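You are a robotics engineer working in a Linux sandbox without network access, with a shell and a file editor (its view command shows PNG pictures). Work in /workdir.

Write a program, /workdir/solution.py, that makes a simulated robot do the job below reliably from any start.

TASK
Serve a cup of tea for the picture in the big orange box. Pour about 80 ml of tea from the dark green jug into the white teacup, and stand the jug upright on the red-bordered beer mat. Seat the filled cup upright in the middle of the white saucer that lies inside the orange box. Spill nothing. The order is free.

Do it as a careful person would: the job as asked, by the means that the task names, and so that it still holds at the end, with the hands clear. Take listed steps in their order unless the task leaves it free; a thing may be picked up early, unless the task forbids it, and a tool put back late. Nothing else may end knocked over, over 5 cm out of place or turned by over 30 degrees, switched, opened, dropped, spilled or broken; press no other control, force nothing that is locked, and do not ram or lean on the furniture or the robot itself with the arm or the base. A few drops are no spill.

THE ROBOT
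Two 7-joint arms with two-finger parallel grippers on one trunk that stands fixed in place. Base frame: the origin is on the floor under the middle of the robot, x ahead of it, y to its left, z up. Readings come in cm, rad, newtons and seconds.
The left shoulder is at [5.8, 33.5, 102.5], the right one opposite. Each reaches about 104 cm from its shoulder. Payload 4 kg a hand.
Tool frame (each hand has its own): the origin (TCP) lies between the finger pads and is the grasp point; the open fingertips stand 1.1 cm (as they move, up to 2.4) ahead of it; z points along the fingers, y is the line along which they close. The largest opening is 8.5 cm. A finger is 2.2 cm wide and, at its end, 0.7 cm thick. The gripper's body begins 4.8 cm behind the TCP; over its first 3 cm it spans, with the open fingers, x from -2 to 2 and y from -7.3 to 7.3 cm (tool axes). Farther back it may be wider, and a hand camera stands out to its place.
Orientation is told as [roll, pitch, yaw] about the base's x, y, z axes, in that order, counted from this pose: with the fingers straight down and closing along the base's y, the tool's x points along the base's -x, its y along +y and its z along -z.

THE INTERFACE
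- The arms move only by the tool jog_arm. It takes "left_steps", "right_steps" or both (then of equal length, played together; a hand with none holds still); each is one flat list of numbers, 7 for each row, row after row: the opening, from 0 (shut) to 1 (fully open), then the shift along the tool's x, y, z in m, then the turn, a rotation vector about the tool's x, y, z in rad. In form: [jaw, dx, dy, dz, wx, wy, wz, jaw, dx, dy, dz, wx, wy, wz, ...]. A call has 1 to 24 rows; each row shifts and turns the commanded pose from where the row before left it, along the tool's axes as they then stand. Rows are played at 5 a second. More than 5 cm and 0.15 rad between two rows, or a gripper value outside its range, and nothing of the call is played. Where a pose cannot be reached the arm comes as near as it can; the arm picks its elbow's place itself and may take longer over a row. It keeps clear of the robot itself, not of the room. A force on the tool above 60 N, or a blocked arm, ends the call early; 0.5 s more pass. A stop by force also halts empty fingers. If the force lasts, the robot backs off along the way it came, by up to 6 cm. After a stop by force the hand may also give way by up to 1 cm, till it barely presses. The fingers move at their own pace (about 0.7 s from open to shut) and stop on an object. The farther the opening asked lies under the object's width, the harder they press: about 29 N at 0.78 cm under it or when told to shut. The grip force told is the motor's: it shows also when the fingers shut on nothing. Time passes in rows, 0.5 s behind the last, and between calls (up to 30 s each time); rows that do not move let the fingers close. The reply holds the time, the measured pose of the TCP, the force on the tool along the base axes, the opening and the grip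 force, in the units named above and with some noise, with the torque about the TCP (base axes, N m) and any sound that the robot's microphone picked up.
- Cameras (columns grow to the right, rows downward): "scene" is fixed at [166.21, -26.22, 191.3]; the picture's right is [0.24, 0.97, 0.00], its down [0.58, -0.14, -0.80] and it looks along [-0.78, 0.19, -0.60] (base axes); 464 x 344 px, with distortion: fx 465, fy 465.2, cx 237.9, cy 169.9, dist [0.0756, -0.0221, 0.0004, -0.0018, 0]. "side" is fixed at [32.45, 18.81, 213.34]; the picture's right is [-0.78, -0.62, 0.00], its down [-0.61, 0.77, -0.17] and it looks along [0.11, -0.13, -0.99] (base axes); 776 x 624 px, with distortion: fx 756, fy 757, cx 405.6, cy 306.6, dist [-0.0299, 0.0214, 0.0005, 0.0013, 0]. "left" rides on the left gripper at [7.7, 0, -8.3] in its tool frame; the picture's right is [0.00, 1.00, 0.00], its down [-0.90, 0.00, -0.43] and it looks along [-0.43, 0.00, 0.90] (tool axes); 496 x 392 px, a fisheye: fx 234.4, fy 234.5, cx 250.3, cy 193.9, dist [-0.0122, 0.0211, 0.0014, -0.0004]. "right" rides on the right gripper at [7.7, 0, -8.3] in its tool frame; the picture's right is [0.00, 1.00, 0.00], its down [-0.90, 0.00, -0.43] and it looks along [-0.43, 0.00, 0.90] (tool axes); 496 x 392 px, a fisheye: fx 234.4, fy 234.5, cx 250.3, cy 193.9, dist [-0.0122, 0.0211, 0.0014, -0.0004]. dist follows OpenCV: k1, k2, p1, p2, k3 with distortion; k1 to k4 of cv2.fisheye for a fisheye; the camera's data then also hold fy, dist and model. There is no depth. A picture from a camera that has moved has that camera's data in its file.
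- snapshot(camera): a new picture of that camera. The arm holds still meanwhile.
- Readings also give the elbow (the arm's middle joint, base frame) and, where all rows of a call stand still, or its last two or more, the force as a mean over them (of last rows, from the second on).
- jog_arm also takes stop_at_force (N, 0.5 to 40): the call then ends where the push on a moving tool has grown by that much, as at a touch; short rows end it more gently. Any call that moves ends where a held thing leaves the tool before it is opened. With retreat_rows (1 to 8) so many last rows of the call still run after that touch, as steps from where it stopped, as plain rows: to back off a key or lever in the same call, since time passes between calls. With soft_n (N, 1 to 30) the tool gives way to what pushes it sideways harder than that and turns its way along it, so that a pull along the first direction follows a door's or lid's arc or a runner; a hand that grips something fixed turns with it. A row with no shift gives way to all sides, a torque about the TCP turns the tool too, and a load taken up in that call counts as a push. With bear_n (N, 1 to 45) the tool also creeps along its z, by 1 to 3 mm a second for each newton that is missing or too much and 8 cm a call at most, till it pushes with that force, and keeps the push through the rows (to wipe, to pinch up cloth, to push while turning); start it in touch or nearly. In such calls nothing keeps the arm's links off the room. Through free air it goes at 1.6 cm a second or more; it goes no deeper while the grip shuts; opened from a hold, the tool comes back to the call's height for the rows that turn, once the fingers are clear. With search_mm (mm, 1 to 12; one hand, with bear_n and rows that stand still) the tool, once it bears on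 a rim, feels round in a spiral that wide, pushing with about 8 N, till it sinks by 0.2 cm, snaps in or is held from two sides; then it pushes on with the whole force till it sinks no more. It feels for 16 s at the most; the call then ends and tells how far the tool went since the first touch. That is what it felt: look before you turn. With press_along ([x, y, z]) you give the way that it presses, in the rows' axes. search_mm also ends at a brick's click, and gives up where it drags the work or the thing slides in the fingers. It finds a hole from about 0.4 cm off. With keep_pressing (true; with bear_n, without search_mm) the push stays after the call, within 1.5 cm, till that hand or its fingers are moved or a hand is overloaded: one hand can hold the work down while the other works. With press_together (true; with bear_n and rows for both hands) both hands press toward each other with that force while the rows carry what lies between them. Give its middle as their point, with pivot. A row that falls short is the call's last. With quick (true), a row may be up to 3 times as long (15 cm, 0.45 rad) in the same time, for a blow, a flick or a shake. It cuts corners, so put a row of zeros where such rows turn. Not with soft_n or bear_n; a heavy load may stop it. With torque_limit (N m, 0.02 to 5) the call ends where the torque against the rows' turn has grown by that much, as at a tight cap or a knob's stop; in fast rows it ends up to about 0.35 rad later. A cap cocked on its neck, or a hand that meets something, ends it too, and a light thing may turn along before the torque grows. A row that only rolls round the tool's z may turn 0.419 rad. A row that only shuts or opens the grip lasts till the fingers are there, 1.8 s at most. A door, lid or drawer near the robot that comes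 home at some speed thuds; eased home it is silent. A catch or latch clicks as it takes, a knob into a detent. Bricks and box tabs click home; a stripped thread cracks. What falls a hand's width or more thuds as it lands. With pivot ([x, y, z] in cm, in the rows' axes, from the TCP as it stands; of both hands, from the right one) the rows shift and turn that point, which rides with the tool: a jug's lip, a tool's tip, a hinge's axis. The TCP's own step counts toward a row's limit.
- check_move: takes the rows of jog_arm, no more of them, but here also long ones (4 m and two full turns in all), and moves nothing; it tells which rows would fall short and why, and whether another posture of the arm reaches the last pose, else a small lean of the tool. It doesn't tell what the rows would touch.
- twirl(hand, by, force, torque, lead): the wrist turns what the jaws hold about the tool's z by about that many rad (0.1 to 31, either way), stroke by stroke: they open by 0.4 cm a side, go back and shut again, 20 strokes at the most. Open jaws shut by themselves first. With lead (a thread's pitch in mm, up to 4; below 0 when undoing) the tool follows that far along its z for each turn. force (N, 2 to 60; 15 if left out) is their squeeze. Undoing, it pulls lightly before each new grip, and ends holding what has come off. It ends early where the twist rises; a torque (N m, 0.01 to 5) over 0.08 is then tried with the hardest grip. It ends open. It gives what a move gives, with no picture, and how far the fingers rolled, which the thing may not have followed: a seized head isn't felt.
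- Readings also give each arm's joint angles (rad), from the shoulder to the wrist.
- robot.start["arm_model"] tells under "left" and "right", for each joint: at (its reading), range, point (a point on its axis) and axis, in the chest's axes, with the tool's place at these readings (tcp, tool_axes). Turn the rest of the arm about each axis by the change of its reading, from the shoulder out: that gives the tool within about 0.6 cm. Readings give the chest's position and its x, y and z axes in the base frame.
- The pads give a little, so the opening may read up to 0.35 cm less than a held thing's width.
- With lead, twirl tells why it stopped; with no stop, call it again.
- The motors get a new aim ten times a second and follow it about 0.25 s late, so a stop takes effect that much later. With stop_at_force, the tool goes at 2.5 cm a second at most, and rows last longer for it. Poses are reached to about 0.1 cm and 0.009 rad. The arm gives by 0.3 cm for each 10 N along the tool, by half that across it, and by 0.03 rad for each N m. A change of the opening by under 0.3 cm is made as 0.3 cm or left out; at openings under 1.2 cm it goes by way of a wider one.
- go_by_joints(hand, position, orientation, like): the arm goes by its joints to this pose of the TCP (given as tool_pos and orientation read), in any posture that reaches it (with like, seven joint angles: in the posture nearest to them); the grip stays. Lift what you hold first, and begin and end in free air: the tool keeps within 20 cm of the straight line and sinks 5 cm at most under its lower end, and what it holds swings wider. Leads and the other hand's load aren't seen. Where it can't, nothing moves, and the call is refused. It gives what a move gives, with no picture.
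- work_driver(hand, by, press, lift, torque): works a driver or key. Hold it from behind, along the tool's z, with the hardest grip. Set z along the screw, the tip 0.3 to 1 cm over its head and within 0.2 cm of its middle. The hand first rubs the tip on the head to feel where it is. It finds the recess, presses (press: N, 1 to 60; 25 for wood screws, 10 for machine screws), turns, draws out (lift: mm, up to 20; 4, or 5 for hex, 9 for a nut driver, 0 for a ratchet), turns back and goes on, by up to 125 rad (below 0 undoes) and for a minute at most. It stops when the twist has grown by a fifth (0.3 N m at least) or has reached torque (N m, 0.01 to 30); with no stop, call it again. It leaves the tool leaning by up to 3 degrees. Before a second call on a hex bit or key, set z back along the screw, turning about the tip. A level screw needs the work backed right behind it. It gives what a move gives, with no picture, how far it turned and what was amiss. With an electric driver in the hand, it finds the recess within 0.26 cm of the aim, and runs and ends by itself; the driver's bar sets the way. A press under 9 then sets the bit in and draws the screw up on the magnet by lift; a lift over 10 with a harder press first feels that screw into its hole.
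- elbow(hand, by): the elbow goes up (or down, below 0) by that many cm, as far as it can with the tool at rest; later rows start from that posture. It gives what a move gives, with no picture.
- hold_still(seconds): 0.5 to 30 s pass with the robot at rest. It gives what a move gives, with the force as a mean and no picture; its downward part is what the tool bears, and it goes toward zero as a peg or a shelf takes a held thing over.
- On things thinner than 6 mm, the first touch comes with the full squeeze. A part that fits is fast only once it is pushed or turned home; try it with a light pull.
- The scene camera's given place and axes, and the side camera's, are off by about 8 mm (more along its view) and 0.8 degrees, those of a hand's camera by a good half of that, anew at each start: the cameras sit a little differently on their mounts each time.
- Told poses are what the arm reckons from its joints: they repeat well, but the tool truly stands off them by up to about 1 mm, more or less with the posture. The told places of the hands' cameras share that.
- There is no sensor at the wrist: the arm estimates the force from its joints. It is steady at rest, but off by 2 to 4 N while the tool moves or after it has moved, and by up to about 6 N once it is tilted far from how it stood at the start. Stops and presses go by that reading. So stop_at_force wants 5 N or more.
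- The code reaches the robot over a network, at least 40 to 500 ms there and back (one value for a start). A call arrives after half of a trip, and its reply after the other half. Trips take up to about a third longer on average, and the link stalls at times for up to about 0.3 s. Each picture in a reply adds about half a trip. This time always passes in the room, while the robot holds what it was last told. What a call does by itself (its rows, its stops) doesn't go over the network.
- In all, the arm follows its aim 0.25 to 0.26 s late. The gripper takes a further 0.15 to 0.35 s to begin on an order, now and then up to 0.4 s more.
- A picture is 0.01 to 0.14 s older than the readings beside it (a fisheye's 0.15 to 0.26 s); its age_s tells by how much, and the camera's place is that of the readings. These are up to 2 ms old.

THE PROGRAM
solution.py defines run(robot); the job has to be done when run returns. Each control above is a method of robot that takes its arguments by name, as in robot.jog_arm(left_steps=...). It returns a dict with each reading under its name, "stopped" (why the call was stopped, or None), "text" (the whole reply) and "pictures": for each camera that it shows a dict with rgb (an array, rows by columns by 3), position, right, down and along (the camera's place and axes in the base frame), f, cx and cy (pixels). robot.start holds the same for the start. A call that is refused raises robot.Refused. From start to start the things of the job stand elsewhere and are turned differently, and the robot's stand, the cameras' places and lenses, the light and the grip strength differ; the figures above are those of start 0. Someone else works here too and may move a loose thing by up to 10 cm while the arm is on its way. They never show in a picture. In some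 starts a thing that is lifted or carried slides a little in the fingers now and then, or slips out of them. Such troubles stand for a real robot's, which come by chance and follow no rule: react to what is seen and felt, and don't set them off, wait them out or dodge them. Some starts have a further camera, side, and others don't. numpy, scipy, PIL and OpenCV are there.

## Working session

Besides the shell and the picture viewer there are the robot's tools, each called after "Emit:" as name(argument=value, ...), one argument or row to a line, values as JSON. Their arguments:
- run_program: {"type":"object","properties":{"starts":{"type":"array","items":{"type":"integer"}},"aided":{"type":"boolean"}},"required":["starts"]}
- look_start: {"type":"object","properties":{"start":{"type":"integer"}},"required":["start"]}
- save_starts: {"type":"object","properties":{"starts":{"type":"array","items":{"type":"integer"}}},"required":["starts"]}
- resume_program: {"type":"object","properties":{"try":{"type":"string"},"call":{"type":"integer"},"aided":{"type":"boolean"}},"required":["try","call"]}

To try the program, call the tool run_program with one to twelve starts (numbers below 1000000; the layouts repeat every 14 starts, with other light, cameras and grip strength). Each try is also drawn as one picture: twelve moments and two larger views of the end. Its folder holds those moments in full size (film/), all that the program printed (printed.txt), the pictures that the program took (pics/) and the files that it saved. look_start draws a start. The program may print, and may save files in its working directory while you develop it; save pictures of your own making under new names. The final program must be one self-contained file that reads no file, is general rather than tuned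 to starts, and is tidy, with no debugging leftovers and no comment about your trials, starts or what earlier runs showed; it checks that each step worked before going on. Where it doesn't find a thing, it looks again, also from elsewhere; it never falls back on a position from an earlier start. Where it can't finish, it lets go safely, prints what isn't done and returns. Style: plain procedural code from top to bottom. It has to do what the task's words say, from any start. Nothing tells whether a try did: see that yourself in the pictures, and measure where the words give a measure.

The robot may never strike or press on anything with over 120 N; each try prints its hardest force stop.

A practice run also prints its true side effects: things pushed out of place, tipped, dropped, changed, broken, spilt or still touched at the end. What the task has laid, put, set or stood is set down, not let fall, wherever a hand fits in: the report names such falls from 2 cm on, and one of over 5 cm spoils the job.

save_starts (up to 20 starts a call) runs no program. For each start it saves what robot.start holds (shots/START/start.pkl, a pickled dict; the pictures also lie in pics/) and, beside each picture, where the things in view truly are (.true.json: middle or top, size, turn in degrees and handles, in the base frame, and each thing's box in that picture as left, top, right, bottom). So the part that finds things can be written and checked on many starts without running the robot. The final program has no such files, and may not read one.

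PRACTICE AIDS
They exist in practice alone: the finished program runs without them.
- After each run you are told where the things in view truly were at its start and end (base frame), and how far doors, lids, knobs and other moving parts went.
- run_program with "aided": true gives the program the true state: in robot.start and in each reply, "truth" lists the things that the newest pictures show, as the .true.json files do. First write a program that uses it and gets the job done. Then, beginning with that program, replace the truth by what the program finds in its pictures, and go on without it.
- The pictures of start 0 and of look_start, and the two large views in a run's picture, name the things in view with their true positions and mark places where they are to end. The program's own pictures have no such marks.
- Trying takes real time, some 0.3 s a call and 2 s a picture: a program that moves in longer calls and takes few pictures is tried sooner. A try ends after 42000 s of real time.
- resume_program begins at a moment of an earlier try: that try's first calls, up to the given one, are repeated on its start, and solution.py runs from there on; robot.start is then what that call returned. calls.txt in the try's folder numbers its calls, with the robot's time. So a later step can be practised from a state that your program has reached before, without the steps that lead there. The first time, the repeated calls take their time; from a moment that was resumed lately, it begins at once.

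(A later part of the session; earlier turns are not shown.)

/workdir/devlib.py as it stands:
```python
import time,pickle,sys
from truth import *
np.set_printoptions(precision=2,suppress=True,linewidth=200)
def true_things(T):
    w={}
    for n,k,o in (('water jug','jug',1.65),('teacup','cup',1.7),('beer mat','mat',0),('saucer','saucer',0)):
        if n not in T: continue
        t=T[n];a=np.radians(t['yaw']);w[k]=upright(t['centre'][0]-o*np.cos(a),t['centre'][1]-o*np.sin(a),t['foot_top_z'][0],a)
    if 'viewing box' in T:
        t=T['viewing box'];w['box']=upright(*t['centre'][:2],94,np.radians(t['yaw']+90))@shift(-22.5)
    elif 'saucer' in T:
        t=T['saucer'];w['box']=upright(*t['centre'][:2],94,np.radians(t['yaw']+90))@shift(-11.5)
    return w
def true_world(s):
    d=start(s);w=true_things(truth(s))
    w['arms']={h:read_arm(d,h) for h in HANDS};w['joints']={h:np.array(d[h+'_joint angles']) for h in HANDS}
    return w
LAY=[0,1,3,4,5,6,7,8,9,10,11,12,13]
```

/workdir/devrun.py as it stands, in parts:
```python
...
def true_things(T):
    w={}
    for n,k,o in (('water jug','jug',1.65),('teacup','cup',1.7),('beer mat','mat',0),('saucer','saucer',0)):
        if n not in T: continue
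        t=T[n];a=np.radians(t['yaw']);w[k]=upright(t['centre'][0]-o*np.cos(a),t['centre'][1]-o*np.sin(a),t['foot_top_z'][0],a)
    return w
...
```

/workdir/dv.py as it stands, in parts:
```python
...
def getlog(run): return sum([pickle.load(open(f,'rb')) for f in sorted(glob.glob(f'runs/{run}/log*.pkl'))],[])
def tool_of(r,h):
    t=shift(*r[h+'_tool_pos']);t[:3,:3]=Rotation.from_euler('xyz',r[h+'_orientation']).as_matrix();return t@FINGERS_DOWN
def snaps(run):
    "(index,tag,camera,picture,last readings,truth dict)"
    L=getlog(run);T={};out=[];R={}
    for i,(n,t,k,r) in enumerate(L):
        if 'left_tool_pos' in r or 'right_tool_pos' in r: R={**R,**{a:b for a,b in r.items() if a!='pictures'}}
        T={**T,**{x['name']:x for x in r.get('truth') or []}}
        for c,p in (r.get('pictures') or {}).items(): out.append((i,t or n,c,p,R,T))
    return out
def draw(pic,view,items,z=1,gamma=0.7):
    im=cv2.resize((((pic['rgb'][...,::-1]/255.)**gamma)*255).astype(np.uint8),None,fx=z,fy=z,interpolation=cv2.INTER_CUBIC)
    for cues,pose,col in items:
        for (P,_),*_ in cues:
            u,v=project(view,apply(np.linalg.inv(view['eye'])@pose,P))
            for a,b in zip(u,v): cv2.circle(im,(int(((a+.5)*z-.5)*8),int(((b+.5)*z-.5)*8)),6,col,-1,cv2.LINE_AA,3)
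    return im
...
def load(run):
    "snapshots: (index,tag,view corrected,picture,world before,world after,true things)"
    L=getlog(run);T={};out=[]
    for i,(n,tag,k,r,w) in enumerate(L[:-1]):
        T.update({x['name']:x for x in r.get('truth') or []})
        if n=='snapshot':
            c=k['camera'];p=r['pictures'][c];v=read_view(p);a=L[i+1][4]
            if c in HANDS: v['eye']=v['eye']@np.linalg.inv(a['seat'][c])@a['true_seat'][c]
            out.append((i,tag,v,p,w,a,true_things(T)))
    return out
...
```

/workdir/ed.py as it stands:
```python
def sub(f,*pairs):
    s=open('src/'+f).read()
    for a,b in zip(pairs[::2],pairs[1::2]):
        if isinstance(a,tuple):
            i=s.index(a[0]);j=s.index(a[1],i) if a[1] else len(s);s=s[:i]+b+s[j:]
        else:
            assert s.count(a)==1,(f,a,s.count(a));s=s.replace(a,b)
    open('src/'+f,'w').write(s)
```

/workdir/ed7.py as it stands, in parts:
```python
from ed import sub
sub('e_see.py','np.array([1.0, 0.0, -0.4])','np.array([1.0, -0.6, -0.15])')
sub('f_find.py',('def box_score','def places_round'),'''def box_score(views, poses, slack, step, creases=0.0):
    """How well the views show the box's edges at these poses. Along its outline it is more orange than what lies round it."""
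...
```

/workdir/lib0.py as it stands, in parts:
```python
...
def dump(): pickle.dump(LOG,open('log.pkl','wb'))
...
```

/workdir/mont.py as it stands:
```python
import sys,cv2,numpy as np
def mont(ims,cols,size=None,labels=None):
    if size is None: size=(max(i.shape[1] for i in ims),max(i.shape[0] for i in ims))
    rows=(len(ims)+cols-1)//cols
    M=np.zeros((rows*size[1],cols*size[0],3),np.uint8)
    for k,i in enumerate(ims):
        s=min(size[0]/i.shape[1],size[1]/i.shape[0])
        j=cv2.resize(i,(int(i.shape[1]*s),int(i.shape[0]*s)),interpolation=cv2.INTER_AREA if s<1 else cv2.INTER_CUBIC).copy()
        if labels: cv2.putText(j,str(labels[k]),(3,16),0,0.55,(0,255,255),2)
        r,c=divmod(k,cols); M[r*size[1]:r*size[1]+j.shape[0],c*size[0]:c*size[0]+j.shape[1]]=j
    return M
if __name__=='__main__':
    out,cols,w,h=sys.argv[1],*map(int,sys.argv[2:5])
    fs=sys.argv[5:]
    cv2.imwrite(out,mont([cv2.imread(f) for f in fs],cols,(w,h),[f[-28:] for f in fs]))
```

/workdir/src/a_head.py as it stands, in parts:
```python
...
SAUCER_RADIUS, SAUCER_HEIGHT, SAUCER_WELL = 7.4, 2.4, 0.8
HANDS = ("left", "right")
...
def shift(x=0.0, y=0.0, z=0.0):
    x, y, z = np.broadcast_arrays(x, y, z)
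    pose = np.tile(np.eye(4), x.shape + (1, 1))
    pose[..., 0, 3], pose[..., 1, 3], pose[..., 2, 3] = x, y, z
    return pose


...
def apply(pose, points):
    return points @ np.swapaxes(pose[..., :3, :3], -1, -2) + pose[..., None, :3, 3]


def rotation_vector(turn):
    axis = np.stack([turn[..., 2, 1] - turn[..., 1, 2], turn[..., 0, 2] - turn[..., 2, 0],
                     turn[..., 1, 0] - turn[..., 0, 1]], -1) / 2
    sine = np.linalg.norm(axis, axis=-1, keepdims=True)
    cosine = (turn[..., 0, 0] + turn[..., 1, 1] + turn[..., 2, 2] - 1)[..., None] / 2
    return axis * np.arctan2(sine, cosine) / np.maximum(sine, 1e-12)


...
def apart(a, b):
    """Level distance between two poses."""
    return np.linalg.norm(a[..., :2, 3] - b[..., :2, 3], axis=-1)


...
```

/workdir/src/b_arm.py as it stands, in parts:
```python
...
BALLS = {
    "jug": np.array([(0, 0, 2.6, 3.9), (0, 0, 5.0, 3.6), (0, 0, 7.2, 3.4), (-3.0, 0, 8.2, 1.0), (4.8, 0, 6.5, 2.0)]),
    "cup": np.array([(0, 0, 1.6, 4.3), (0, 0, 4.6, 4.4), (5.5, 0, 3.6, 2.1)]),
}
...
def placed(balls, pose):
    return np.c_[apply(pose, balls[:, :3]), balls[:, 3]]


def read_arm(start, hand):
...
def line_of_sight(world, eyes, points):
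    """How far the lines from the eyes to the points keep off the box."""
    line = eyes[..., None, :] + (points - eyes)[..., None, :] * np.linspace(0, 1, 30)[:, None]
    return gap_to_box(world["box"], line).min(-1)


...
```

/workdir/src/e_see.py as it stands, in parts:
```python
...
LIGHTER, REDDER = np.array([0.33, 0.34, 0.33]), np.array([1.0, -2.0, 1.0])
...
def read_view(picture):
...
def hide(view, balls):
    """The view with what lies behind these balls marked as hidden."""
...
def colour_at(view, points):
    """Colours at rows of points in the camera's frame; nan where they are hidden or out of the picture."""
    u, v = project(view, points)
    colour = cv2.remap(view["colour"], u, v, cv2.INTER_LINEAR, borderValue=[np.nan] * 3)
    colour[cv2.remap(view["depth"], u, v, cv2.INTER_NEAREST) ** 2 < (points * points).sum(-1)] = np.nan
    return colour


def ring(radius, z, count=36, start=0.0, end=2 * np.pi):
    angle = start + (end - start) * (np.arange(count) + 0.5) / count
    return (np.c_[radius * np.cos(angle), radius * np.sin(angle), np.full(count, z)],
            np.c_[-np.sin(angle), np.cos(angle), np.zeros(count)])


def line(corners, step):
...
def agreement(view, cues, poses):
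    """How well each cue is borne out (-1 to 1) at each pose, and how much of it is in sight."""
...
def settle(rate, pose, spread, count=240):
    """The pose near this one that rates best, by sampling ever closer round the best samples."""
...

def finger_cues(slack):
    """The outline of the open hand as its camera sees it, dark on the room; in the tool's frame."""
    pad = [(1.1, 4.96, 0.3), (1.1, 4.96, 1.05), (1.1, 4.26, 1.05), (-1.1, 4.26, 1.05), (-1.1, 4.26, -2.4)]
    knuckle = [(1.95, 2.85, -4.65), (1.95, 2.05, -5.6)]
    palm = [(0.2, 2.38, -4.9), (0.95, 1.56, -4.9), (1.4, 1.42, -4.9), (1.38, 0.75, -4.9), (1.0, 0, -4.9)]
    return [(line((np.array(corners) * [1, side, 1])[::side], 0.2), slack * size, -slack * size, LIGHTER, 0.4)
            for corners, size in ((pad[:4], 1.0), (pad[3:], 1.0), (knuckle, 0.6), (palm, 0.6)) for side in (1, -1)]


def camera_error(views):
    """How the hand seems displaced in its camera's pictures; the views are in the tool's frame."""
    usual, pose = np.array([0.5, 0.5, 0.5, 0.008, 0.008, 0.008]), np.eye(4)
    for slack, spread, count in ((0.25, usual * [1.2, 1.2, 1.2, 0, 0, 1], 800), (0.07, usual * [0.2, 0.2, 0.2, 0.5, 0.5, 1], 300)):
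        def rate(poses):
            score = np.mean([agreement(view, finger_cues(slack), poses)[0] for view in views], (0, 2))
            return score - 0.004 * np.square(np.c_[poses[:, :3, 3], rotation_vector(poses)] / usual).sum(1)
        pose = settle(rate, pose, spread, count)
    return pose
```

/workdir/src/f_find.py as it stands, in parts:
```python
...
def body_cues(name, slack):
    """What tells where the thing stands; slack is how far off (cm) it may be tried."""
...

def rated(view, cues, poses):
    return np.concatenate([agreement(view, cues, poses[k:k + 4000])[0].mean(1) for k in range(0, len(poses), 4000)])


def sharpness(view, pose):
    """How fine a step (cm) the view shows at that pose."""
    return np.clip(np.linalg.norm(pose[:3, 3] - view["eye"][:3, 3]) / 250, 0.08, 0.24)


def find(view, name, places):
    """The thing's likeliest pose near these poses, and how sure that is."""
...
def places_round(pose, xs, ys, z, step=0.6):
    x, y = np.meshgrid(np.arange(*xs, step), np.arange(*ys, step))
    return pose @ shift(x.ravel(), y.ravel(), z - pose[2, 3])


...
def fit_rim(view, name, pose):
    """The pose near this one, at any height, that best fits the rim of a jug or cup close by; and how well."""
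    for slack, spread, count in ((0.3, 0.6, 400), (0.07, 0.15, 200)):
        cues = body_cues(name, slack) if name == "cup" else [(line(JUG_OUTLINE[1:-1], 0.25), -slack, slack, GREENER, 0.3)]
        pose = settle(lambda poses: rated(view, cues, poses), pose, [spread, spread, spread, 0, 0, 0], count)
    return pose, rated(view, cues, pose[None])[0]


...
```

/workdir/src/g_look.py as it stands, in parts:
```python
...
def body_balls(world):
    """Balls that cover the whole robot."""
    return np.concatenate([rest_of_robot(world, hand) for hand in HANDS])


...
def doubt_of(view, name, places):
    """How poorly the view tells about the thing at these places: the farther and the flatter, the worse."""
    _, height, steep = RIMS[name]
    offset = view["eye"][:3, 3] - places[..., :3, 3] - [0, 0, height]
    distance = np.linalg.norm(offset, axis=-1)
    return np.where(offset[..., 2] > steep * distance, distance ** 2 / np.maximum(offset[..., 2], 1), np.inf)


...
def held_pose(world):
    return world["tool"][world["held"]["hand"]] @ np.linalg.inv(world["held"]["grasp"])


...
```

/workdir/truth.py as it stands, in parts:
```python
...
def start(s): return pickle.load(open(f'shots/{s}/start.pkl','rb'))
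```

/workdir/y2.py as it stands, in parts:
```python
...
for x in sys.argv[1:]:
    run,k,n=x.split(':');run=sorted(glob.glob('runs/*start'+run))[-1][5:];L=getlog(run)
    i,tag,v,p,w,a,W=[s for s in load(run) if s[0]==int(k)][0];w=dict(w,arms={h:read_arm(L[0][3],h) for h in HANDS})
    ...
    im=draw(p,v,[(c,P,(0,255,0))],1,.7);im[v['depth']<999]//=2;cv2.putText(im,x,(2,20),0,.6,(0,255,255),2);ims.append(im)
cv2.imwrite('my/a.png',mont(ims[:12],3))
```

```bash
cd /workdir && export OMP_NUM_THREADS=1; cat > y4.py <<'E'
# serve details: believed vs true cup, fit, saucer estimates
exec(open('dv.py').read())
for run in sys.argv[1:]:
  L=getlog(run);arms={h:read_arm(L[0][3],h) for h in HANDS};print(run)
  for i,tag,v,p,w,a,W in load(run):
    if v['fisheye'] and w['held'] and w['held']['thing']=='cup' and apart(W['cup'],W['saucer'])<14:
        w=dict(w,arms=arms);B=held_pose(w);P,s=fit_rim(v,'cup',B);vv=hide(v,np.r_[body_balls(w),placed(BALLS['cup'],B)])
        S,ss=find(vv,'saucer',places_round(W['saucer'],(-.61,.61),(-.61,.61),W['saucer'][2,3]))
        v2=dict(vv,eye=shift(*(B-P)[:3,3])@vv['eye']);S2,s2=find(v2,'saucer',places_round(W['saucer'],(-.61,.61),(-.61,.61),W['saucer'][2,3]))
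        print(' ',i,'d%.1f'%apart(W['cup'],W['saucer']),'bel-true',(B-W['cup'])[:3,3],'fit-true',(P-W['cup'])[:3,3],'saucer est',(a['saucer']-W['saucer'])[:2,3],'now',(S-W['saucer'])[:2,3],'%.2f'%ss,'| place err now',((S-B)-(W['saucer']-W['cup']))[:2,3],'rel',((S2-B)-(W['saucer']-W['cup']))[:2,3],'%.2f'%s2)
E
python y4.py 020_start215 020_start211 020_start214 020_start210 020_start213 020_start218 020_start223 | awk '/^020/{print;n=0;next} {n++; if(n<5)print}'
```

```text
020_start215
  176 d8.6 bel-true [-0.09 -0.19  0.28] fit-true [-0.12  0.08 -0.08] saucer est [-0.66  0.65] now [-0.6   0.68] 0.51 | place err now [-0.51  0.87] rel [-0.26  0.3 ] 0.56
  179 d0.8 bel-true [-0.02 -0.23  0.29] fit-true [ 0.   -0.03 -0.11] saucer est [-0.66  0.65] now [ 0.98 -0.05] 0.04 | place err now [1.   0.18] rel [1.18 0.01] 0.04
  243 d1.1 bel-true [-0.35 -0.21  0.31] fit-true [-0.2  -0.   -0.34] saucer est [-0.69  0.2 ] now [-0.06  0.24] 0.33 | place err now [0.28 0.45] rel [ 0.47 -0.23] 0.31
  246 d1.1 bel-true [-0.34 -0.2   0.28] fit-true [-0.15  0.02 -0.32] saucer est [-0.69  0.2 ] now [-0.01  0.17] 0.16 | place err now [0.33 0.37] rel [0.93 0.72] 0.16
020_start211
  235 d13.8 bel-true [ 0.09 -0.07  0.15] fit-true [0.24 0.17 0.7 ] saucer est [-0.06  0.31] now [0.11 0.06] 0.37 | place err now [0.02 0.13] rel [-0.55  0.09] 0.37
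  238 d0.4 bel-true [ 0.04 -0.07  0.13] fit-true [0.3  0.04 0.44] saucer est [-0.06  0.31] now [-0.37 -0.04] 0.07 | place err now [-0.41  0.03] rel [-0.37 -0.18] 0.07
020_start214
  183 d11.8 bel-true [ 0.12 -0.03  0.16] fit-true [ 0.18 -0.09 -0.09] saucer est [0.09 0.33] now [0.09 0.33] 0.55 | place err now [-0.04  0.36] rel [-0.06  0.21] 0.55
  186 d0.3 bel-true [ 0.12 -0.15  0.07] fit-true [ 0.17 -0.16 -0.1 ] saucer est [0.09 0.33] now [-0.67  0.61] 0.03 | place err now [-0.8   0.76] rel [-1.26  0.92] 0.04
020_start210
  264 d8.4 bel-true [-0.09  0.01  0.06] fit-true [-0.03  0.02 -0.21] saucer est [-0.37  0.28] now [-0.38  0.29] 0.52 | place err now [-0.29  0.28] rel [-0.08  0.11] 0.54
  267 d0.1 bel-true [-0.07  0.09  0.1 ] fit-true [-0.02 -0.   -0.14] saucer est [-0.37  0.28] now [-1.88  0.18] 0.04 | place err now [-1.8  0.1] rel [-1.99  0.41] 0.03
020_start213
  174 d7.8 bel-true [-0.09 -0.22 -0.03] fit-true [-0.24 -0.16  0.22] saucer est [ 0.01 -0.09] now [ 0.01 -0.09] 0.60 | place err now [0.09 0.13] rel [0.02 0.03] 0.58
  177 d0.2 bel-true [-0.16 -0.21 -0.11] fit-true [-0.24 -0.16  0.3 ] saucer est [ 0.01 -0.09] now [1.09 0.95] 0.14 | place err now [1.24 1.16] rel [0.95 1.18] 0.15
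020_start218
  151 d6.9 bel-true [-0.11 -0.14 -0.07] fit-true [-0.11  0.   -0.27] saucer est [-0.3  0.1] now [-0.34  0.09] 0.49 | place err now [-0.23  0.23] rel [-0.06  0.13] 0.50
  154 d0.4 bel-true [-0.13 -0.16 -0.09] fit-true [-0.01  0.02 -0.24] saucer est [-0.3  0.1] now [ 4.42 -0.89] 0.12 | place err now [ 4.54 -0.73] rel [1.37 1.4 ] 0.04
020_start223
  390 d8.0 bel-true [ 0.06 -0.05  0.2 ] fit-true [ 0.16 -0.08  0.4 ] saucer est [ 0.31 -0.08] now [ 0.4 -0.1] 0.51 | place err now [ 0.33 -0.05] rel [-0.02  0.06] 0.50
  393 d0.2 bel-true [ 0.08 -0.09  0.23] fit-true [ 0.21 -0.13  0.36] saucer est [ 0.31 -0.08] now [-0.07  0.02] 0.03 | place err now [-0.15  0.11] rel [-0.26  0.25] 0.03
```

```bash
cd /workdir && export OMP_NUM_THREADS=1; cat > y5.py <<'E'
# single-view finger calibrations: y5.py run:hand ...
exec(open('dv.py').read())
ims=[]
for x in sys.argv[1:]:
    run,h=x.split(':');L=getlog(sorted(glob.glob('runs/*start'+run))[-1][5:]);seat=L[-1][4]['seat'][h];n=0
    for i,(c,tag,k,r,w) in enumerate(L[:-1]):
        if c=='snapshot' and k['camera']==h and not w['held'] and n<4:
            n+=1;p=r['pictures'][h];v=dict(read_view(p),eye=seat);E=camera_error([v]);s=agreement(v,finger_cues(.07),E[None])[0][0]
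            print(x,i,E[:3,3],np.degrees(rotation_vector(E)).round(1),s,'%.2f'%s.mean(),'w',w['width'][h])
            im=draw(p,v,[(finger_cues(.07),E,(0,255,0))],1,.55)[200:].copy();cv2.putText(im,'%s %d'%(x,i),(2,20),0,.6,(0,255,255),2);ims.append(im)
cv2.imwrite('my/a.png',mont(ims[:18],3))
E
python y5.py 213:right 216:right 221:right
```

```text
213:right 2 [-0.57 -0.36  0.24] [-0.1  0.1 -0.2] [ 0.11  0.23  0.07  0.06  0.15  0.19 -0.03 -0.  ] 0.10 w 8.53
213:right 127 [-0.47  0.13  0.2 ] [ 0.3 -0.   0.5] [ 0.16 -0.04  0.48  0.51  0.11  0.25 -0.    0.17] 0.20 w 8.53
213:right 131 [-0.33  0.05 -0.83] [-0.   0.1  0.2] [ 0.47 -0.01  0.65  0.    0.09  0.67 -0.02  0.31] 0.27 w 8.53
213:right 135 [-0.42  0.12  0.01] [ 0.2 -0.   0.4] [ 0.12 -0.06  0.43  0.57  0.07  0.12  0.06  0.1 ] 0.18 w 8.53
216:right 2 [-0.33  0.05 -0.31] [ 0.6 -0.2  0.1] [ 0.19 -0.01  0.65  0.1   0.65 -0.05  0.67 -0.21] 0.25 w 8.52
216:right 287 [-0.01  0.41  0.2 ] [ 0.3  0.  -0.8] [-0.04 -0.    0.12  0.44  0.22  0.53  0.03  0.31] 0.20 w 8.52
216:right 290 [-1.26  0.02  0.04] [-0.8 -0.  -0.1] [0.38 0.08 0.18 0.51 0.13 0.36 0.   0.13] 0.22 w 8.52
216:right 325 [-0.62  0.24 -0.15] [-0.  -0.2 -0.2] [-0.06  0.31  0.23  0.58  0.74 -0.02  0.69  0.63] 0.39 w 8.52
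221:right 2 [-0.89  0.47 -0.34] [ 0.4  0.1 -0.1] [0.08 0.05 0.49 0.27 0.7  0.26 0.25 0.04] 0.27 w 8.51
221:right 26 [ 0.54  0.01 -1.05] [-0.4 -0.1 -0.6] [0.06 0.36 0.22 0.37 0.57 0.54 0.62 0.59] 0.42 w 8.51
```

View /workdir/my/a.png

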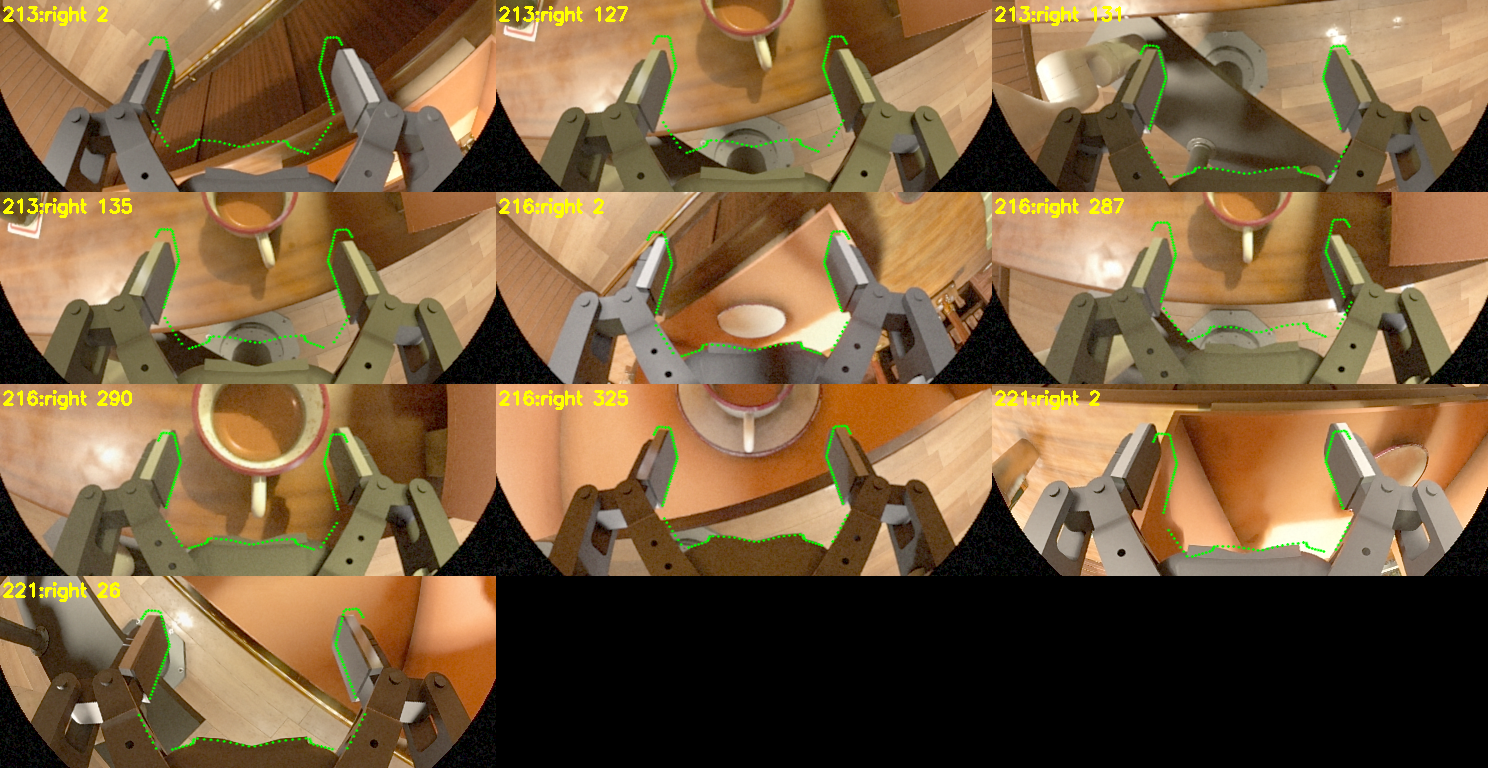

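```bash
cd /workdir
export OMP_NUM_THREADS=1; cat > h1.py <<'E'
# truth-based camera seats
exec(open('dv.py').read())
from scipy.optimize import minimize
out={}
runs=[r[5:] for r in sorted(glob.glob('runs/0[12]*')) if glob.glob(r+'/log0*.pkl') and r[5:8]>='017'][int(sys.argv[1])::2]
for run in runs:
    L=getlog(run);T={};V={h:[] for h in HANDS};arms={h:read_arm(L[0][3],h) for h in HANDS};F={h:[] for h in HANDS};seat=L[-1][4]['seat']
    if len(L)<50: continue
    for h in HANDS: F[h].append(L[0][3]['pictures'][h])
    for i,(c,tag,k,r,w) in enumerate(L[:-1]):
        T.update({x['name']:x for x in r.get('truth') or []})
        if c=='snapshot' and k['camera'] in HANDS and not w['held'] and w['width'][k['camera']]>8.4 and tag!='locate_box':
            h=k['camera'];p=r['pictures'][h];W=true_things({x['name']:x for x in r['truth']});v=hide(read_view(p),body_balls(dict(w,arms=arms)));F[h].append(p)
            tool=v['eye']@np.linalg.inv(seat[h])
            for n in ('cup','jug','mat'):
                if n in W and doubt_of(v,n,W[n])<60 and not(n=='mat' and 'jug' in W and apart(W[n],W['jug'])<12) and ('box' not in w or line_of_sight(w,v['eye'][:3,3],W[n][:3,3]+[0,0,2])>2):
                    V[h].append((dict(v,eye=seat[h]),n,np.linalg.inv(tool)@W[n]))
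    for h in HANDS:
        X=V[h];X=X[:10]+X[10:][-10:]
        if sum(x[1]=='cup' for x in X)<3: continue
        us=np.array([.5,.5,.5,.008,.008,.008]);E=np.eye(4)
        for sl,sp in ((.3,1),(.12,.4),(.08,.15)):
            def rate(P): return sum(rated(v,body_cues(n,max(sl,sharpness(v,X_)*.8)),P@X_)*(1 if n!='jug' else .5) for v,n,X_ in X)-.01*np.square(np.c_[P[:,:3,3],rotation_vector(P)]/us).sum(1)
            E=settle(rate,E,us*sp,240)
        old=L[-1][4]['true_seat'][h];new=np.linalg.inv(E)@seat[h]
        print(run,h[0],len(X),'%.2f'%(rate(E[None])[0]/len(X)),'shift',(new-seat[h])[:3,3],'rot',np.degrees(rotation_vector(E)).round(1),'old-new',(old-new)[:3,3],flush=True)
        out[run,h]=dict(seat=seat[h],true=new,n=len(X),pics=[{k:x for k,x in p.items()} for p in F[h][:10]])
pickle.dump(out,open('/tmp/seats%s.pkl'%sys.argv[1],'wb'))
E
(python h1.py 0 > /tmp/f0.txt 2>&1 & python h1.py 1 > /tmp/f1.txt 2>&1; wait); cat /tmp/f0.txt /tmp/f1.txt
```

```text
020_start210 l 20 0.38 shift [-0.1   0.14  0.3 ] rot [ 0.5 -0.4 -0.3] old-new [-0.05  0.02 -0.06]
020_start210 r 3 0.61 shift [-0.24 -0.34  0.21] rot [0.  0.  0.1] old-new [-0.16  0.09 -0.08]
020_start213 l 11 0.45 shift [-0.2  -0.15  0.42] rot [ 0.2  0.3 -0.3] old-new [-0.14  0.11  0.02]
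020_start213 r 7 0.57 shift [ 0.41 -0.08  0.9 ] rot [ 0.3 -0.2 -0. ] old-new [-0.08 -0.07 -0.19]
020_start215 l 16 0.36 shift [-0.02  0.14  0.04] rot [0.1 0.2 0.2] old-new [-0.11 -0.04  0.1 ]
020_start215 r 20 0.55 shift [0.14 0.23 0.34] rot [ 0.1 -0.1  0.4] old-new [-0.33  0.05  0.11]
020_start217 r 3 0.61 shift [-0.06 -0.15  0.39] rot [-0.1  0.   0. ] old-new [-0.07  0.11  0.08]
020_start219 l 20 0.37 shift [-0.29 -0.17  0.18] rot [ 0.5 -0.2 -0.3] old-new [0.03 0.1  0.06]
020_start221 l 20 0.38 shift [-0.47  0.47  0.18] rot [-0.  -0.2  0.3] old-new [ 0.28  0.02 -0.08]
020_start211 l 20 0.36 shift [-0.38 -0.32 -0.06] rot [ 0.1  0.5 -1.1] old-new [-0.06 -0.21 -0.1 ]
020_start211 r 3 0.58 shift [-0.18 -0.3  -0.03] rot [ 0.3 -0.1  0. ] old-new [0.25 0.34 0.02]
020_start214 l 9 0.35 shift [-0.39 -0.24  0.5 ] rot [-0.9  0.4 -0.2] old-new [-0.08 -0.1   0.03]
020_start214 r 9 0.40 shift [ 0.13 -0.25  0.52] rot [0.8 0.4 0.3] old-new [0.06 0.26 0.03]
020_start216 l 15 0.34 shift [0.09 0.09 0.18] rot [ 0.2 -0.5  0.7] old-new [ 0.02 -0.02  0.06]
020_start216 r 3 0.63 shift [ 0.58 -0.1   0.2 ] rot [ 0.2 -0.1  0.1] old-new [ 0.18 -0.25 -0.13]
020_start218 l 20 0.38 shift [-0.22 -0.18 -0.32] rot [ 0.2 -0.1  0. ] old-new [-0.21  0.06  0.24]
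020_start220 l 20 0.41 shift [ 0.01 -0.35 -0.26] rot [ 0.3  0.3 -0.5] old-new [ 0.11 -0.14 -0.04]
020_start223 l 16 0.46 shift [ 0.45  0.18 -0.39] rot [ 0.   0.4 -0.2] old-new [-0.36 -0.02  0.22]
020_start223 r 20 0.50 shift [-0.22  0.29  0.72] rot [-0.4  0.5 -0.1] old-new [ 0.1  -0.17 -0.07]
```

```bash
cd /workdir && export OMP_NUM_THREADS=1; cat > h2.py <<'E'
exec(open('dv.py').read())
S={**pickle.load(open('/tmp/seats0.pkl','rb')),**pickle.load(open('/tmp/seats1.pkl','rb'))}
# mean pictures per seat (median over views), shown on a plane x=const
def plane(v,x,px=60):
    y=np.arange(-8,8,1/px);z=np.arange(4,-7.5,-1/px);X=np.stack(np.broadcast_arrays(x,y[None],z[:,None]),-1)
    return np.nan_to_num(colour_at(v,apply(np.linalg.inv(v['eye']),X)))
ims=[]
for x in map(float,sys.argv[1:]):
    acc=0;mean=0
    for key,s in S.items():
        if s['n']<9: continue
        for p in s['pics'][:8]:
            c=plane(dict(read_view(p),eye=s['true']),x);g=np.sqrt((np.gradient(c,axis=0)**2+np.gradient(c,axis=1)**2).sum(-1));acc=acc+g/(g+.04);mean=mean+c
    acc=(acc+acc[:,::-1])[:,480:];im=cv2.cvtColor((np.clip((acc/acc.max()-.15)/.75,0,1)*255).astype(np.uint8),cv2.COLOR_GRAY2BGR)
    for y in range(8):
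        for z in range(-7,5): cv2.circle(im,(y*60,(4-z)*60),2,(0,0,255),-1)
        cv2.putText(im,str(y),(y*60+3,12),0,.4,(0,255,255),1)
    for z in range(-7,4): cv2.putText(im,str(z),(3,(4-z)*60-3),0,.4,(0,255,255),1)
    cv2.putText(im,'x=%.2f'%x,(200,40),0,.6,(0,255,0),1);ims.append(im)
cv2.imwrite('my/a.png',mont(ims,3))
s=S['020_start215','left'];im=draw(s['pics'][1],None,[],3,.55)[600:];s=S['020_start223','right'];cv2.imwrite('my/b.png',np.r_[im,draw(s['pics'][0],None,[],3,.55)[600:]])
E
python h2.py 1.1 1.35 1.95
```

```text
(no output)
```

View /workdir/my/a.png

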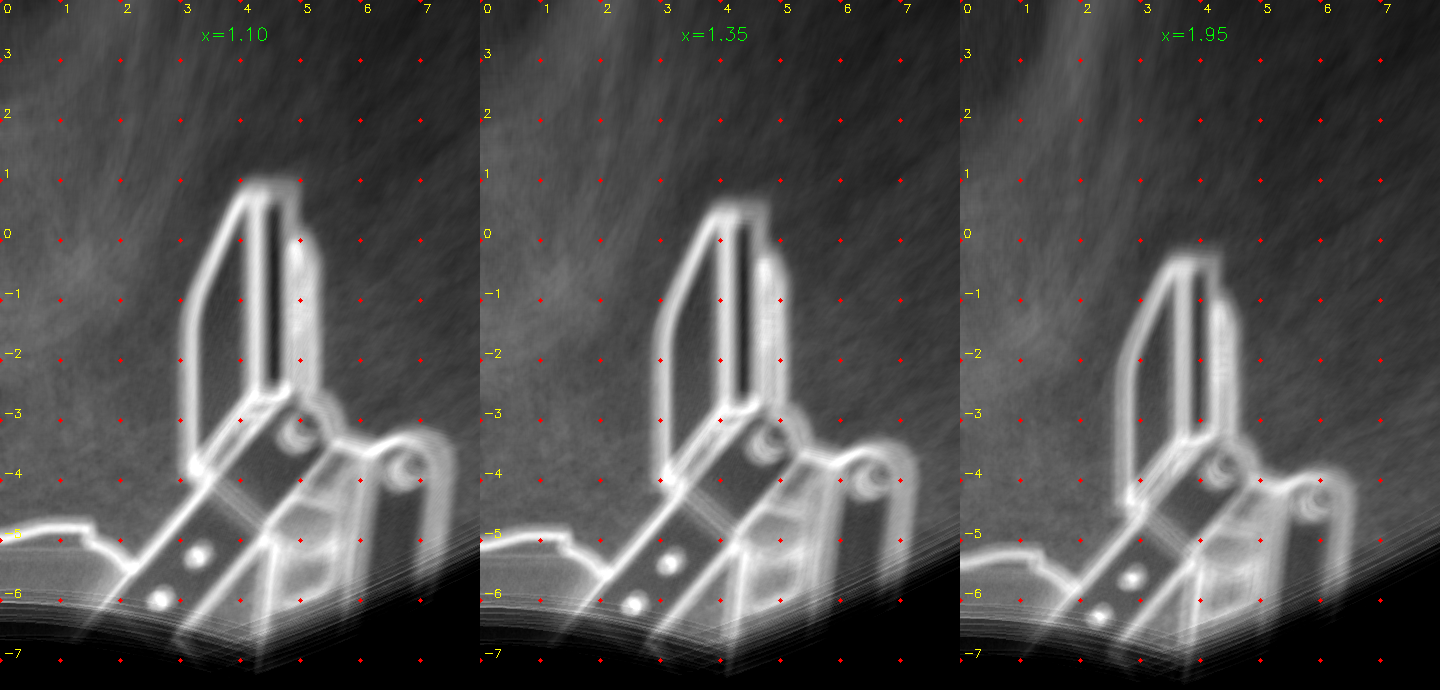

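View /workdir/my/b.png

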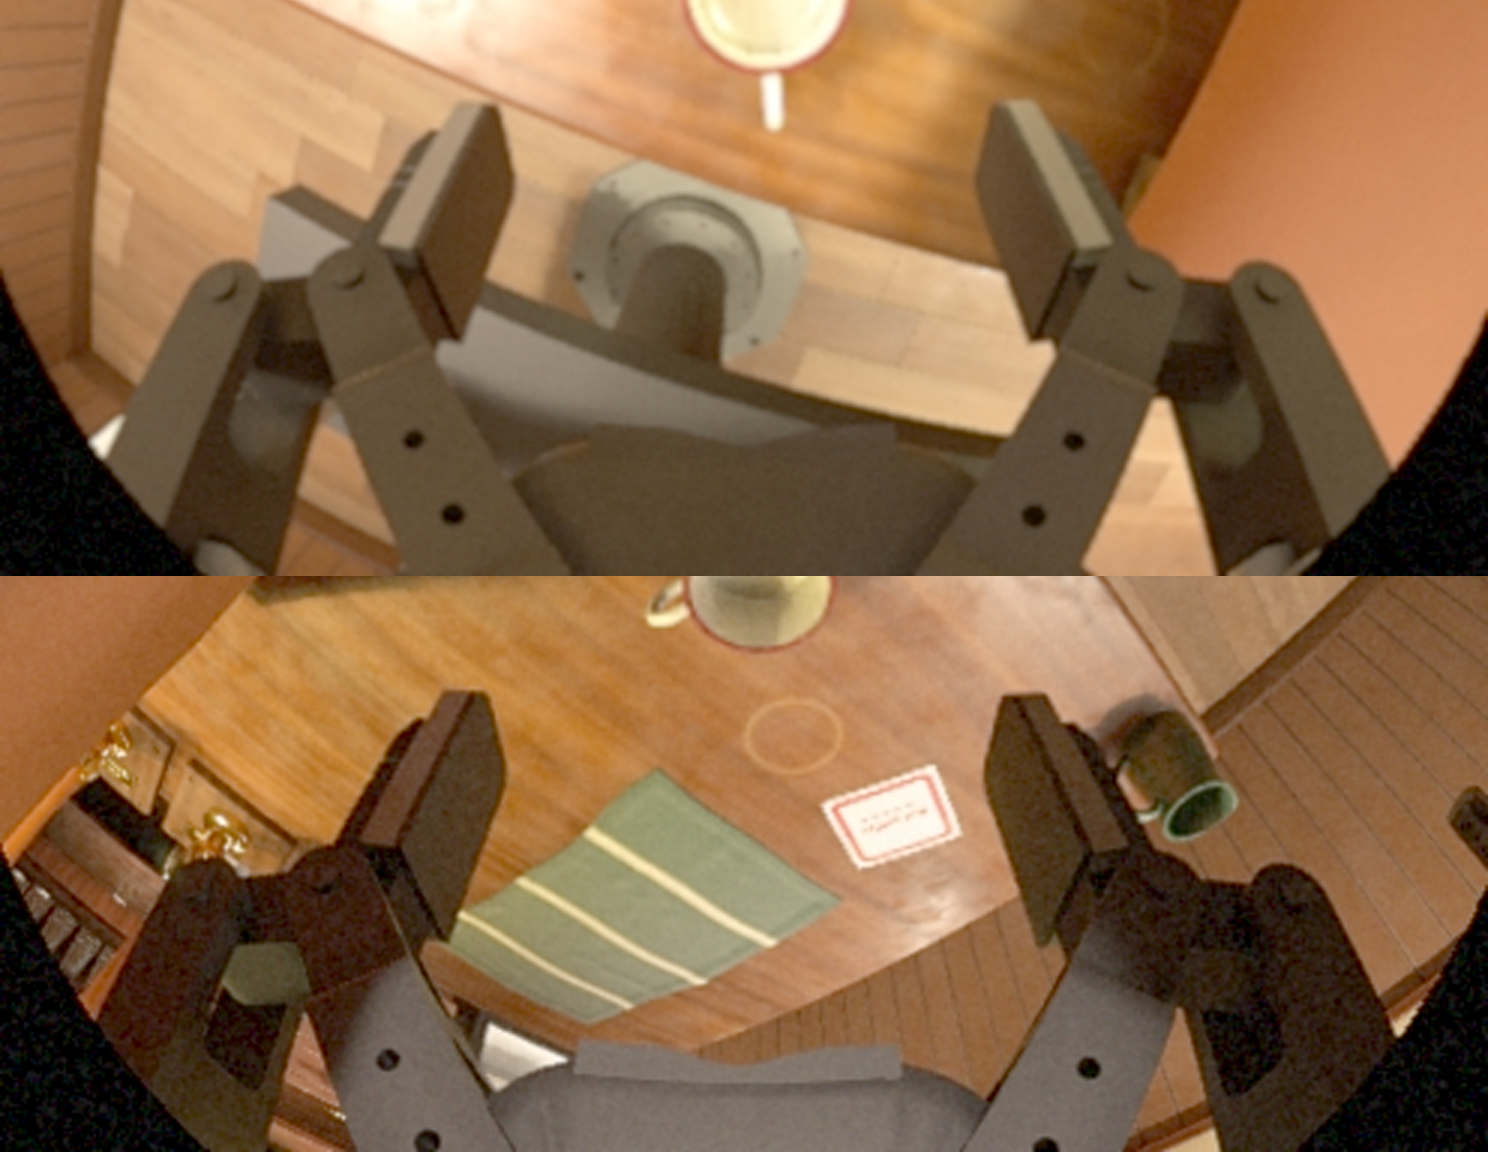

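```bash
cd /workdir && export OMP_NUM_THREADS=1; cat > h3.py <<'E'
exec(open('dv.py').read())
S={**pickle.load(open('/tmp/seats0.pkl','rb')),**pickle.load(open('/tmp/seats1.pkl','rb'))}
LINES=[[(1.1,4.9,.2),(1.1,4.9,.95),(1.1,4.22,.95),(-1.1,4.22,.95),(-1.1,4.22,-2.4)],
 [(1.1,4.25,.7),(1.1,4.25,-2.5)],
 [(1.35,3.2,-4.3),(1.35,2.05,-5.6)],
 [(1.35,3.3,-6.25),(1.35,4.25,-5.15)],
 [(1.35,6.0,-3.68),(1.35,6.5,-3.46),(1.35,6.95,-3.6),(1.35,7.1,-4.1),(1.35,7.0,-5.2)],
 [(.2,2.38,-4.9),(.95,1.56,-4.9),(1.4,1.42,-4.9),(1.38,.75,-4.9),(1.0,0,-4.9)]]
HOLES=[(1.35,3.17,-5.38),(1.35,2.58,-6.08)]
def lc(c,sl): return [(line(np.array(c)*[1,s,1],.15),sl,-sl,None,.25) for s in (1,-1)]
def hc(h,sl):
    P,T=ring(.13,0,8);return [((P[:,::-1]+np.array(h)*[1,s,1],T[:,::-1]),-sl,sl,LIGHTER,.25) for s in (1,-1)]
V=[dict(read_view(p),eye=s['true']) for s in S.values() if s['n']>=9 for p in s['pics'][:6]];I=np.eye(4)[None]
def sc(c): return np.mean([agreement(v,c,I)[0].mean() for v in V])
if __name__=='__main__':
  print(len(V))
  for k,c in enumerate(LINES):
    c=np.array(c,float);b=b0=sc(lc(c,.07))
    for st in (.16,.06,.03):
        for ax in range(3):   # whole line along the camera ray, then sideways
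            for sg in (1,-1):
                for _ in range(6):
                    d=(c-[7.7,0,-8.3]);d=d/np.linalg.norm(d,axis=1,keepdims=True)*2 if ax==0 else np.eye(3)[ax]*.4
                    t=c+sg*st*d;s=sc(lc(t,.07))
                    if s>b+.001: c,b=t,s
                    else: break
    print('%.2f %.2f'%(b0,b),c.round(2).tolist(),flush=True)
  for c in HOLES:
    c=np.array(c);b=b0=sc(hc(c,.1))
    for st in (.16,.06,.03):
        for ax in range(3):
            for sg in (1,-1):
                for _ in range(6):
                    d=(c-[7.7,0,-8.3]);d=d/np.linalg.norm(d)*2 if ax==0 else np.eye(3)[ax]*.4
                    t=c+sg*st*d;s=sc(hc(t,.1))
                    if abs(s)>abs(b)+.001: c,b=t,s
                    else: break
    print('%.2f %.2f'%(b0,b),c.round(2).tolist())
E
python h3.py
```

```text
83
0.54 0.55 [[1.1, 4.88, 0.26], [1.1, 4.88, 1.01], [1.1, 4.2, 1.01], [-1.1, 4.2, 1.01], [-1.1, 4.2, -2.34]]
0.59 0.61 [[0.9, 4.42, 0.97], [0.86, 4.45, -2.29]]
0.52 0.62 [[1.35, 3.33, -4.28], [1.35, 2.18, -5.58]]
0.54 0.59 [[1.62, 3.09, -6.35], [1.6, 4.02, -5.28]]
0.54 0.55 [[1.76, 5.55, -3.98], [1.74, 6.03, -3.76], [1.74, 6.46, -3.89], [1.74, 6.6, -4.36], [1.76, 6.49, -5.4]]
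0.64 0.65 [[0.2, 2.36, -4.92], [0.95, 1.54, -4.92], [1.4, 1.4, -4.92], [1.38, 0.73, -4.92], [1.0, -0.02, -4.92]]
0.48 0.49 [1.35, 3.19, -5.37]
0.57 0.57 [1.24, 2.62, -6.04]
```

```bash
cd /workdir && export OMP_NUM_THREADS=1; cat > /tmp/e.py <<'E'
from ed import sub
sub('e_see.py',('def finger_cues',None),'''def finger_cues(slack):
    """Edges of the open hand as its camera sees them, and the dark holes in its links; in the tool's frame."""
    edges = [[(1.1, 4.88, 0.26), (1.1, 4.88, 1.01), (1.1, 4.2, 1.01), (-1.1, 4.2, 1.01), (-1.1, 4.2, -2.34)],
             [(1.1, 4.28, 0.7), (1.1, 4.28, -2.5)], [(1.35, 3.33, -4.28), (1.35, 2.18, -5.58)],
             [(1.6, 3.09, -6.35), (1.6, 4.02, -5.28)],
             [(1.75, 5.55, -3.98), (1.75, 6.03, -3.76), (1.75, 6.46, -3.89), (1.75, 6.6, -4.36), (1.75, 6.49, -5.4)],
             [(0.2, 2.36, -4.92), (0.95, 1.54, -4.92), (1.4, 1.4, -4.92), (1.38, 0.73, -4.92), (1.0, 0, -4.92)]]
    points, tangents = (part[:, ::-1] for part in ring(slack + 0.03, 0.0, 6))
    cues = []
    for mirror in ([1, 1, 1], [1, -1, 1]):
        cues += [(line(np.multiply(edge, mirror), 0.3), slack, -slack, None, 0.25) for edge in edges]
        cues += [((points + np.multiply(hole, mirror), tangents), -slack, slack, LIGHTER, 0.25)
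                 for hole in ((1.35, 3.19, -5.37), (1.35, 2.58, -6.08))]
    return cues


def camera_error(views):
    """How the hand seems displaced in its camera's pictures; the views are in the tool's frame."""
    usual = np.array([0.5, 0.5, 0.5, 0.008, 0.008, 0.008])

    def rate(poses, slack=0.07):
        score = np.mean([rated(view, finger_cues(slack), poses) for view in views], 0)
        return score - 0.003 * np.square(np.c_[poses[:, :3, 3], rotation_vector(poses)] / usual).sum(1)

    grid = shift(*np.meshgrid(*[np.arange(-1.35, 1.4, 0.15)] * 3)).reshape(-1, 4, 4)
    return settle(rate, grid[rate(grid, 0.12).argmax()], usual * [0.25, 0.25, 0.25, 0.6, 0.6, 1], 200)


def rated(view, cues, poses):
    return np.concatenate([agreement(view, cues, poses[k:k + 4000])[0].mean(1) for k in range(0, len(poses), 4000)])
''')
sub('f_find.py',('def rated','def sharpness'),'')
E
python /tmp/e.py; cat > h4.py <<'E'
exec(open('dv.py').read())
S={**pickle.load(open('/tmp/seats0.pkl','rb')),**pickle.load(open('/tmp/seats1.pkl','rb'))};t=time.time();n=0;A=[]
for key,s in list(S.items())[int(sys.argv[1])::2]:
    V=[dict(read_view(p),eye=s['seat']) for p in s['pics'][:6]];E=[camera_error([v]) for v in V];n+=len(V)
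    X=np.array([(np.linalg.inv(e)@s['seat'])[:3,3] for e in E]);m=np.median(X,0);a=np.linalg.inv(camera_error(V[:4]))@s['seat']
    print(key[0][-3:],key[1][0],s['n'],'all-ref',(a-s['true'])[:3,3],np.degrees(rotation_vector(a@np.linalg.inv(s['true']))).round(1),'single dev',np.linalg.norm(X-m,axis=1),'sc',np.array([rated(v,finger_cues(.07),e[None])[0] for v,e in zip(V,E)]))
print((time.time()-t)/n)
E
(python h4.py 0 > /tmp/f0.txt 2>&1 & python h4.py 1 > /tmp/f1.txt 2>&1; wait); cat /tmp/f0.txt /tmp/f1.txt
```

```text
210 l 20 all-ref [-0.09 -0.03 -0.04] [ 0.3 -0.3 -0.2] single dev [0.01 0.01 0.01 0.01 0.08 0.01] sc [0.79 0.74 0.75 0.73 0.65 0.72]
213 l 11 all-ref [-0.15  0.07  0.01] [ 0.1  0.2 -0.2] single dev [0.01 0.05 0.02 0.01 0.04 0.01] sc [0.73 0.71 0.73 0.73 0.68 0.77]
215 l 16 all-ref [-0.05 -0.06  0.03] [-0.1  0.2  0.2] single dev [0.02 0.01 0.01 0.   0.01 0.01] sc [0.76 0.71 0.74 0.74 0.76 0.78]
217 r 3 all-ref [-0.06  0.03 -0.  ] [ 0.   0.2 -0.1] single dev [0.07 0.02 0.01 0.04] sc [0.72 0.73 0.72 0.71]
221 l 20 all-ref [0.14 0.04 0.01] [ 0.1 -0.3  0.3] single dev [0.03 0.03 0.   0.   0.03 0.04] sc [0.75 0.72 0.69 0.71 0.73 0.78]
211 r 3 all-ref [ 0.22  0.16 -0.05] [ 0.2 -0.  -0.1] single dev [0.02 0.04 0.01 0.02 0.06] sc [0.71 0.66 0.74 0.73 0.67]
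214 r 9 all-ref [0.01 0.07 0.02] [0.3 0.4 0.1] single dev [0.01 0.02 0.02 0.02 0.   0.01] sc [0.71 0.73 0.72 0.72 0.73 0.66]
216 r 3 all-ref [ 0.03 -0.16 -0.1 ] [-0.3 -0.1  0.1] single dev [0.02 0.01 0.01 0.03] sc [0.72 0.71 0.69 0.73]
220 l 20 all-ref [ 0.09 -0.05 -0.  ] [-0.2  0.1 -0.3] single dev [0.04 0.01 0.05 0.01 0.   0.01] sc [0.78 0.72 0.75 0.75 0.74 0.74]
223 r 20 all-ref [-0.01 -0.12 -0.  ] [-0.3  0.3 -0.2] single dev [0.06 0.02 0.01 0.07 0.01 0.04] sc [0.73 0.71 0.7  0.71 0.7  0.69]
0.37784135991876777
210 r 3 all-ref [-0.14 -0.13 -0.1 ] [-0.1  0.1 -0.2] single dev [0.04 0.02 0.01 0.01] sc [0.71 0.71 0.7  0.73]
213 r 7 all-ref [-0.08 -0.04 -0.07] [ 0.2 -0.1 -0.1] single dev [0.06 0.05 0.01 0.05 0.02 0.03] sc [0.59 0.6  0.6  0.61 0.59 0.6 ]
215 r 20 all-ref [-0.15  0.03 -0.04] [0.1 0.1 0.1] single dev [0.04 0.02 0.02 0.02 0.08 0.04] sc [0.71 0.74 0.72 0.7  0.7  0.69]
219 l 20 all-ref [ 0.1   0.09 -0.01] [ 0.3 -0.2 -0.1] single dev [0.02 0.01 0.   0.01 0.03 0.03] sc [0.75 0.71 0.71 0.73 0.76 0.75]
211 l 20 all-ref [-0.16 -0.17 -0.05] [-0.1  0.3 -0.7] single dev [0.05 0.01 0.01 0.01 0.02 0.04] sc [0.75 0.73 0.74 0.74 0.75 0.75]
214 l 9 all-ref [-0.2  -0.38  0.08] [-0.5  0.3 -0.4] single dev [0.03 0.01 0.02 0.03 0.02] sc [0.74 0.74 0.74 0.74 0.67]
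216 l 15 all-ref [ 0.11  0.01 -0.03] [-0.1 -0.5  0.4] single dev [0.04 0.01 0.02 0.   0.01 0.01] sc [0.73 0.68 0.75 0.76 0.76 0.66]
218 l 20 all-ref [-0.11 -0.    0.09] [ 0.1 -0.   0.1] single dev [0.03 0.01 0.02 0.01 0.01 0.02] sc [0.73 0.71 0.71 0.72 0.7  0.74]
223 l 16 all-ref [-0.13 -0.08  0.04] [-0.1  0.3 -0.1] single dev [0.04 0.02 0.01 0.01 0.01 0.01] sc [0.76 0.76 0.73 0.75 0.75 0.76]
0.3754691049164417
```

```bash
cd /workdir && export OMP_NUM_THREADS=1; cat > h5.py <<'E'
exec(open('dv.py').read())
import os
R=[]
for s in sorted(int(x) for x in os.listdir('shots')):
    d=start(s)
    for h in HANDS:
        v=read_view(d['pictures'][h]);v['eye']=np.linalg.inv(tool_of(d,h))@v['eye'];E=camera_error([v]);E2=camera_error([v])
        R.append((round(float(rated(v,finger_cues(.07),E[None])[0]),2),s,h,E[:3,3].round(2),round(float(np.abs(E-E2)[:3,3].max()),2)))
R.sort(key=lambda r:r[0]);[print(r) for r in R[:6]];X=np.array([r[3] for r in R]);print(X.mean(0),X.std(0),abs(X).max(0),max(r[4] for r in R))
E
python h5.py
```

```text
(0.58, 5, 'right', array([ 0.59,  0.28, -1.28]), 0.01)
(0.59, 107, 'left', array([ 0.21,  0.04, -0.92]), 0.0)
(0.6, 135, 'right', array([ 0.35, -0.18, -1.09]), 0.0)
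(0.61, 11, 'right', array([ 0.03,  0.09, -0.78]), 0.0)
(0.62, 17, 'left', array([ 0.07,  0.08, -0.86]), 0.0)
(0.64, 14, 'left', array([ 0.49, -0.05, -1.01]), 0.0)
[ 0.2  -0.07 -0.26] [0.32 0.28 0.45] [0.93 0.85 1.28] 0.01
```

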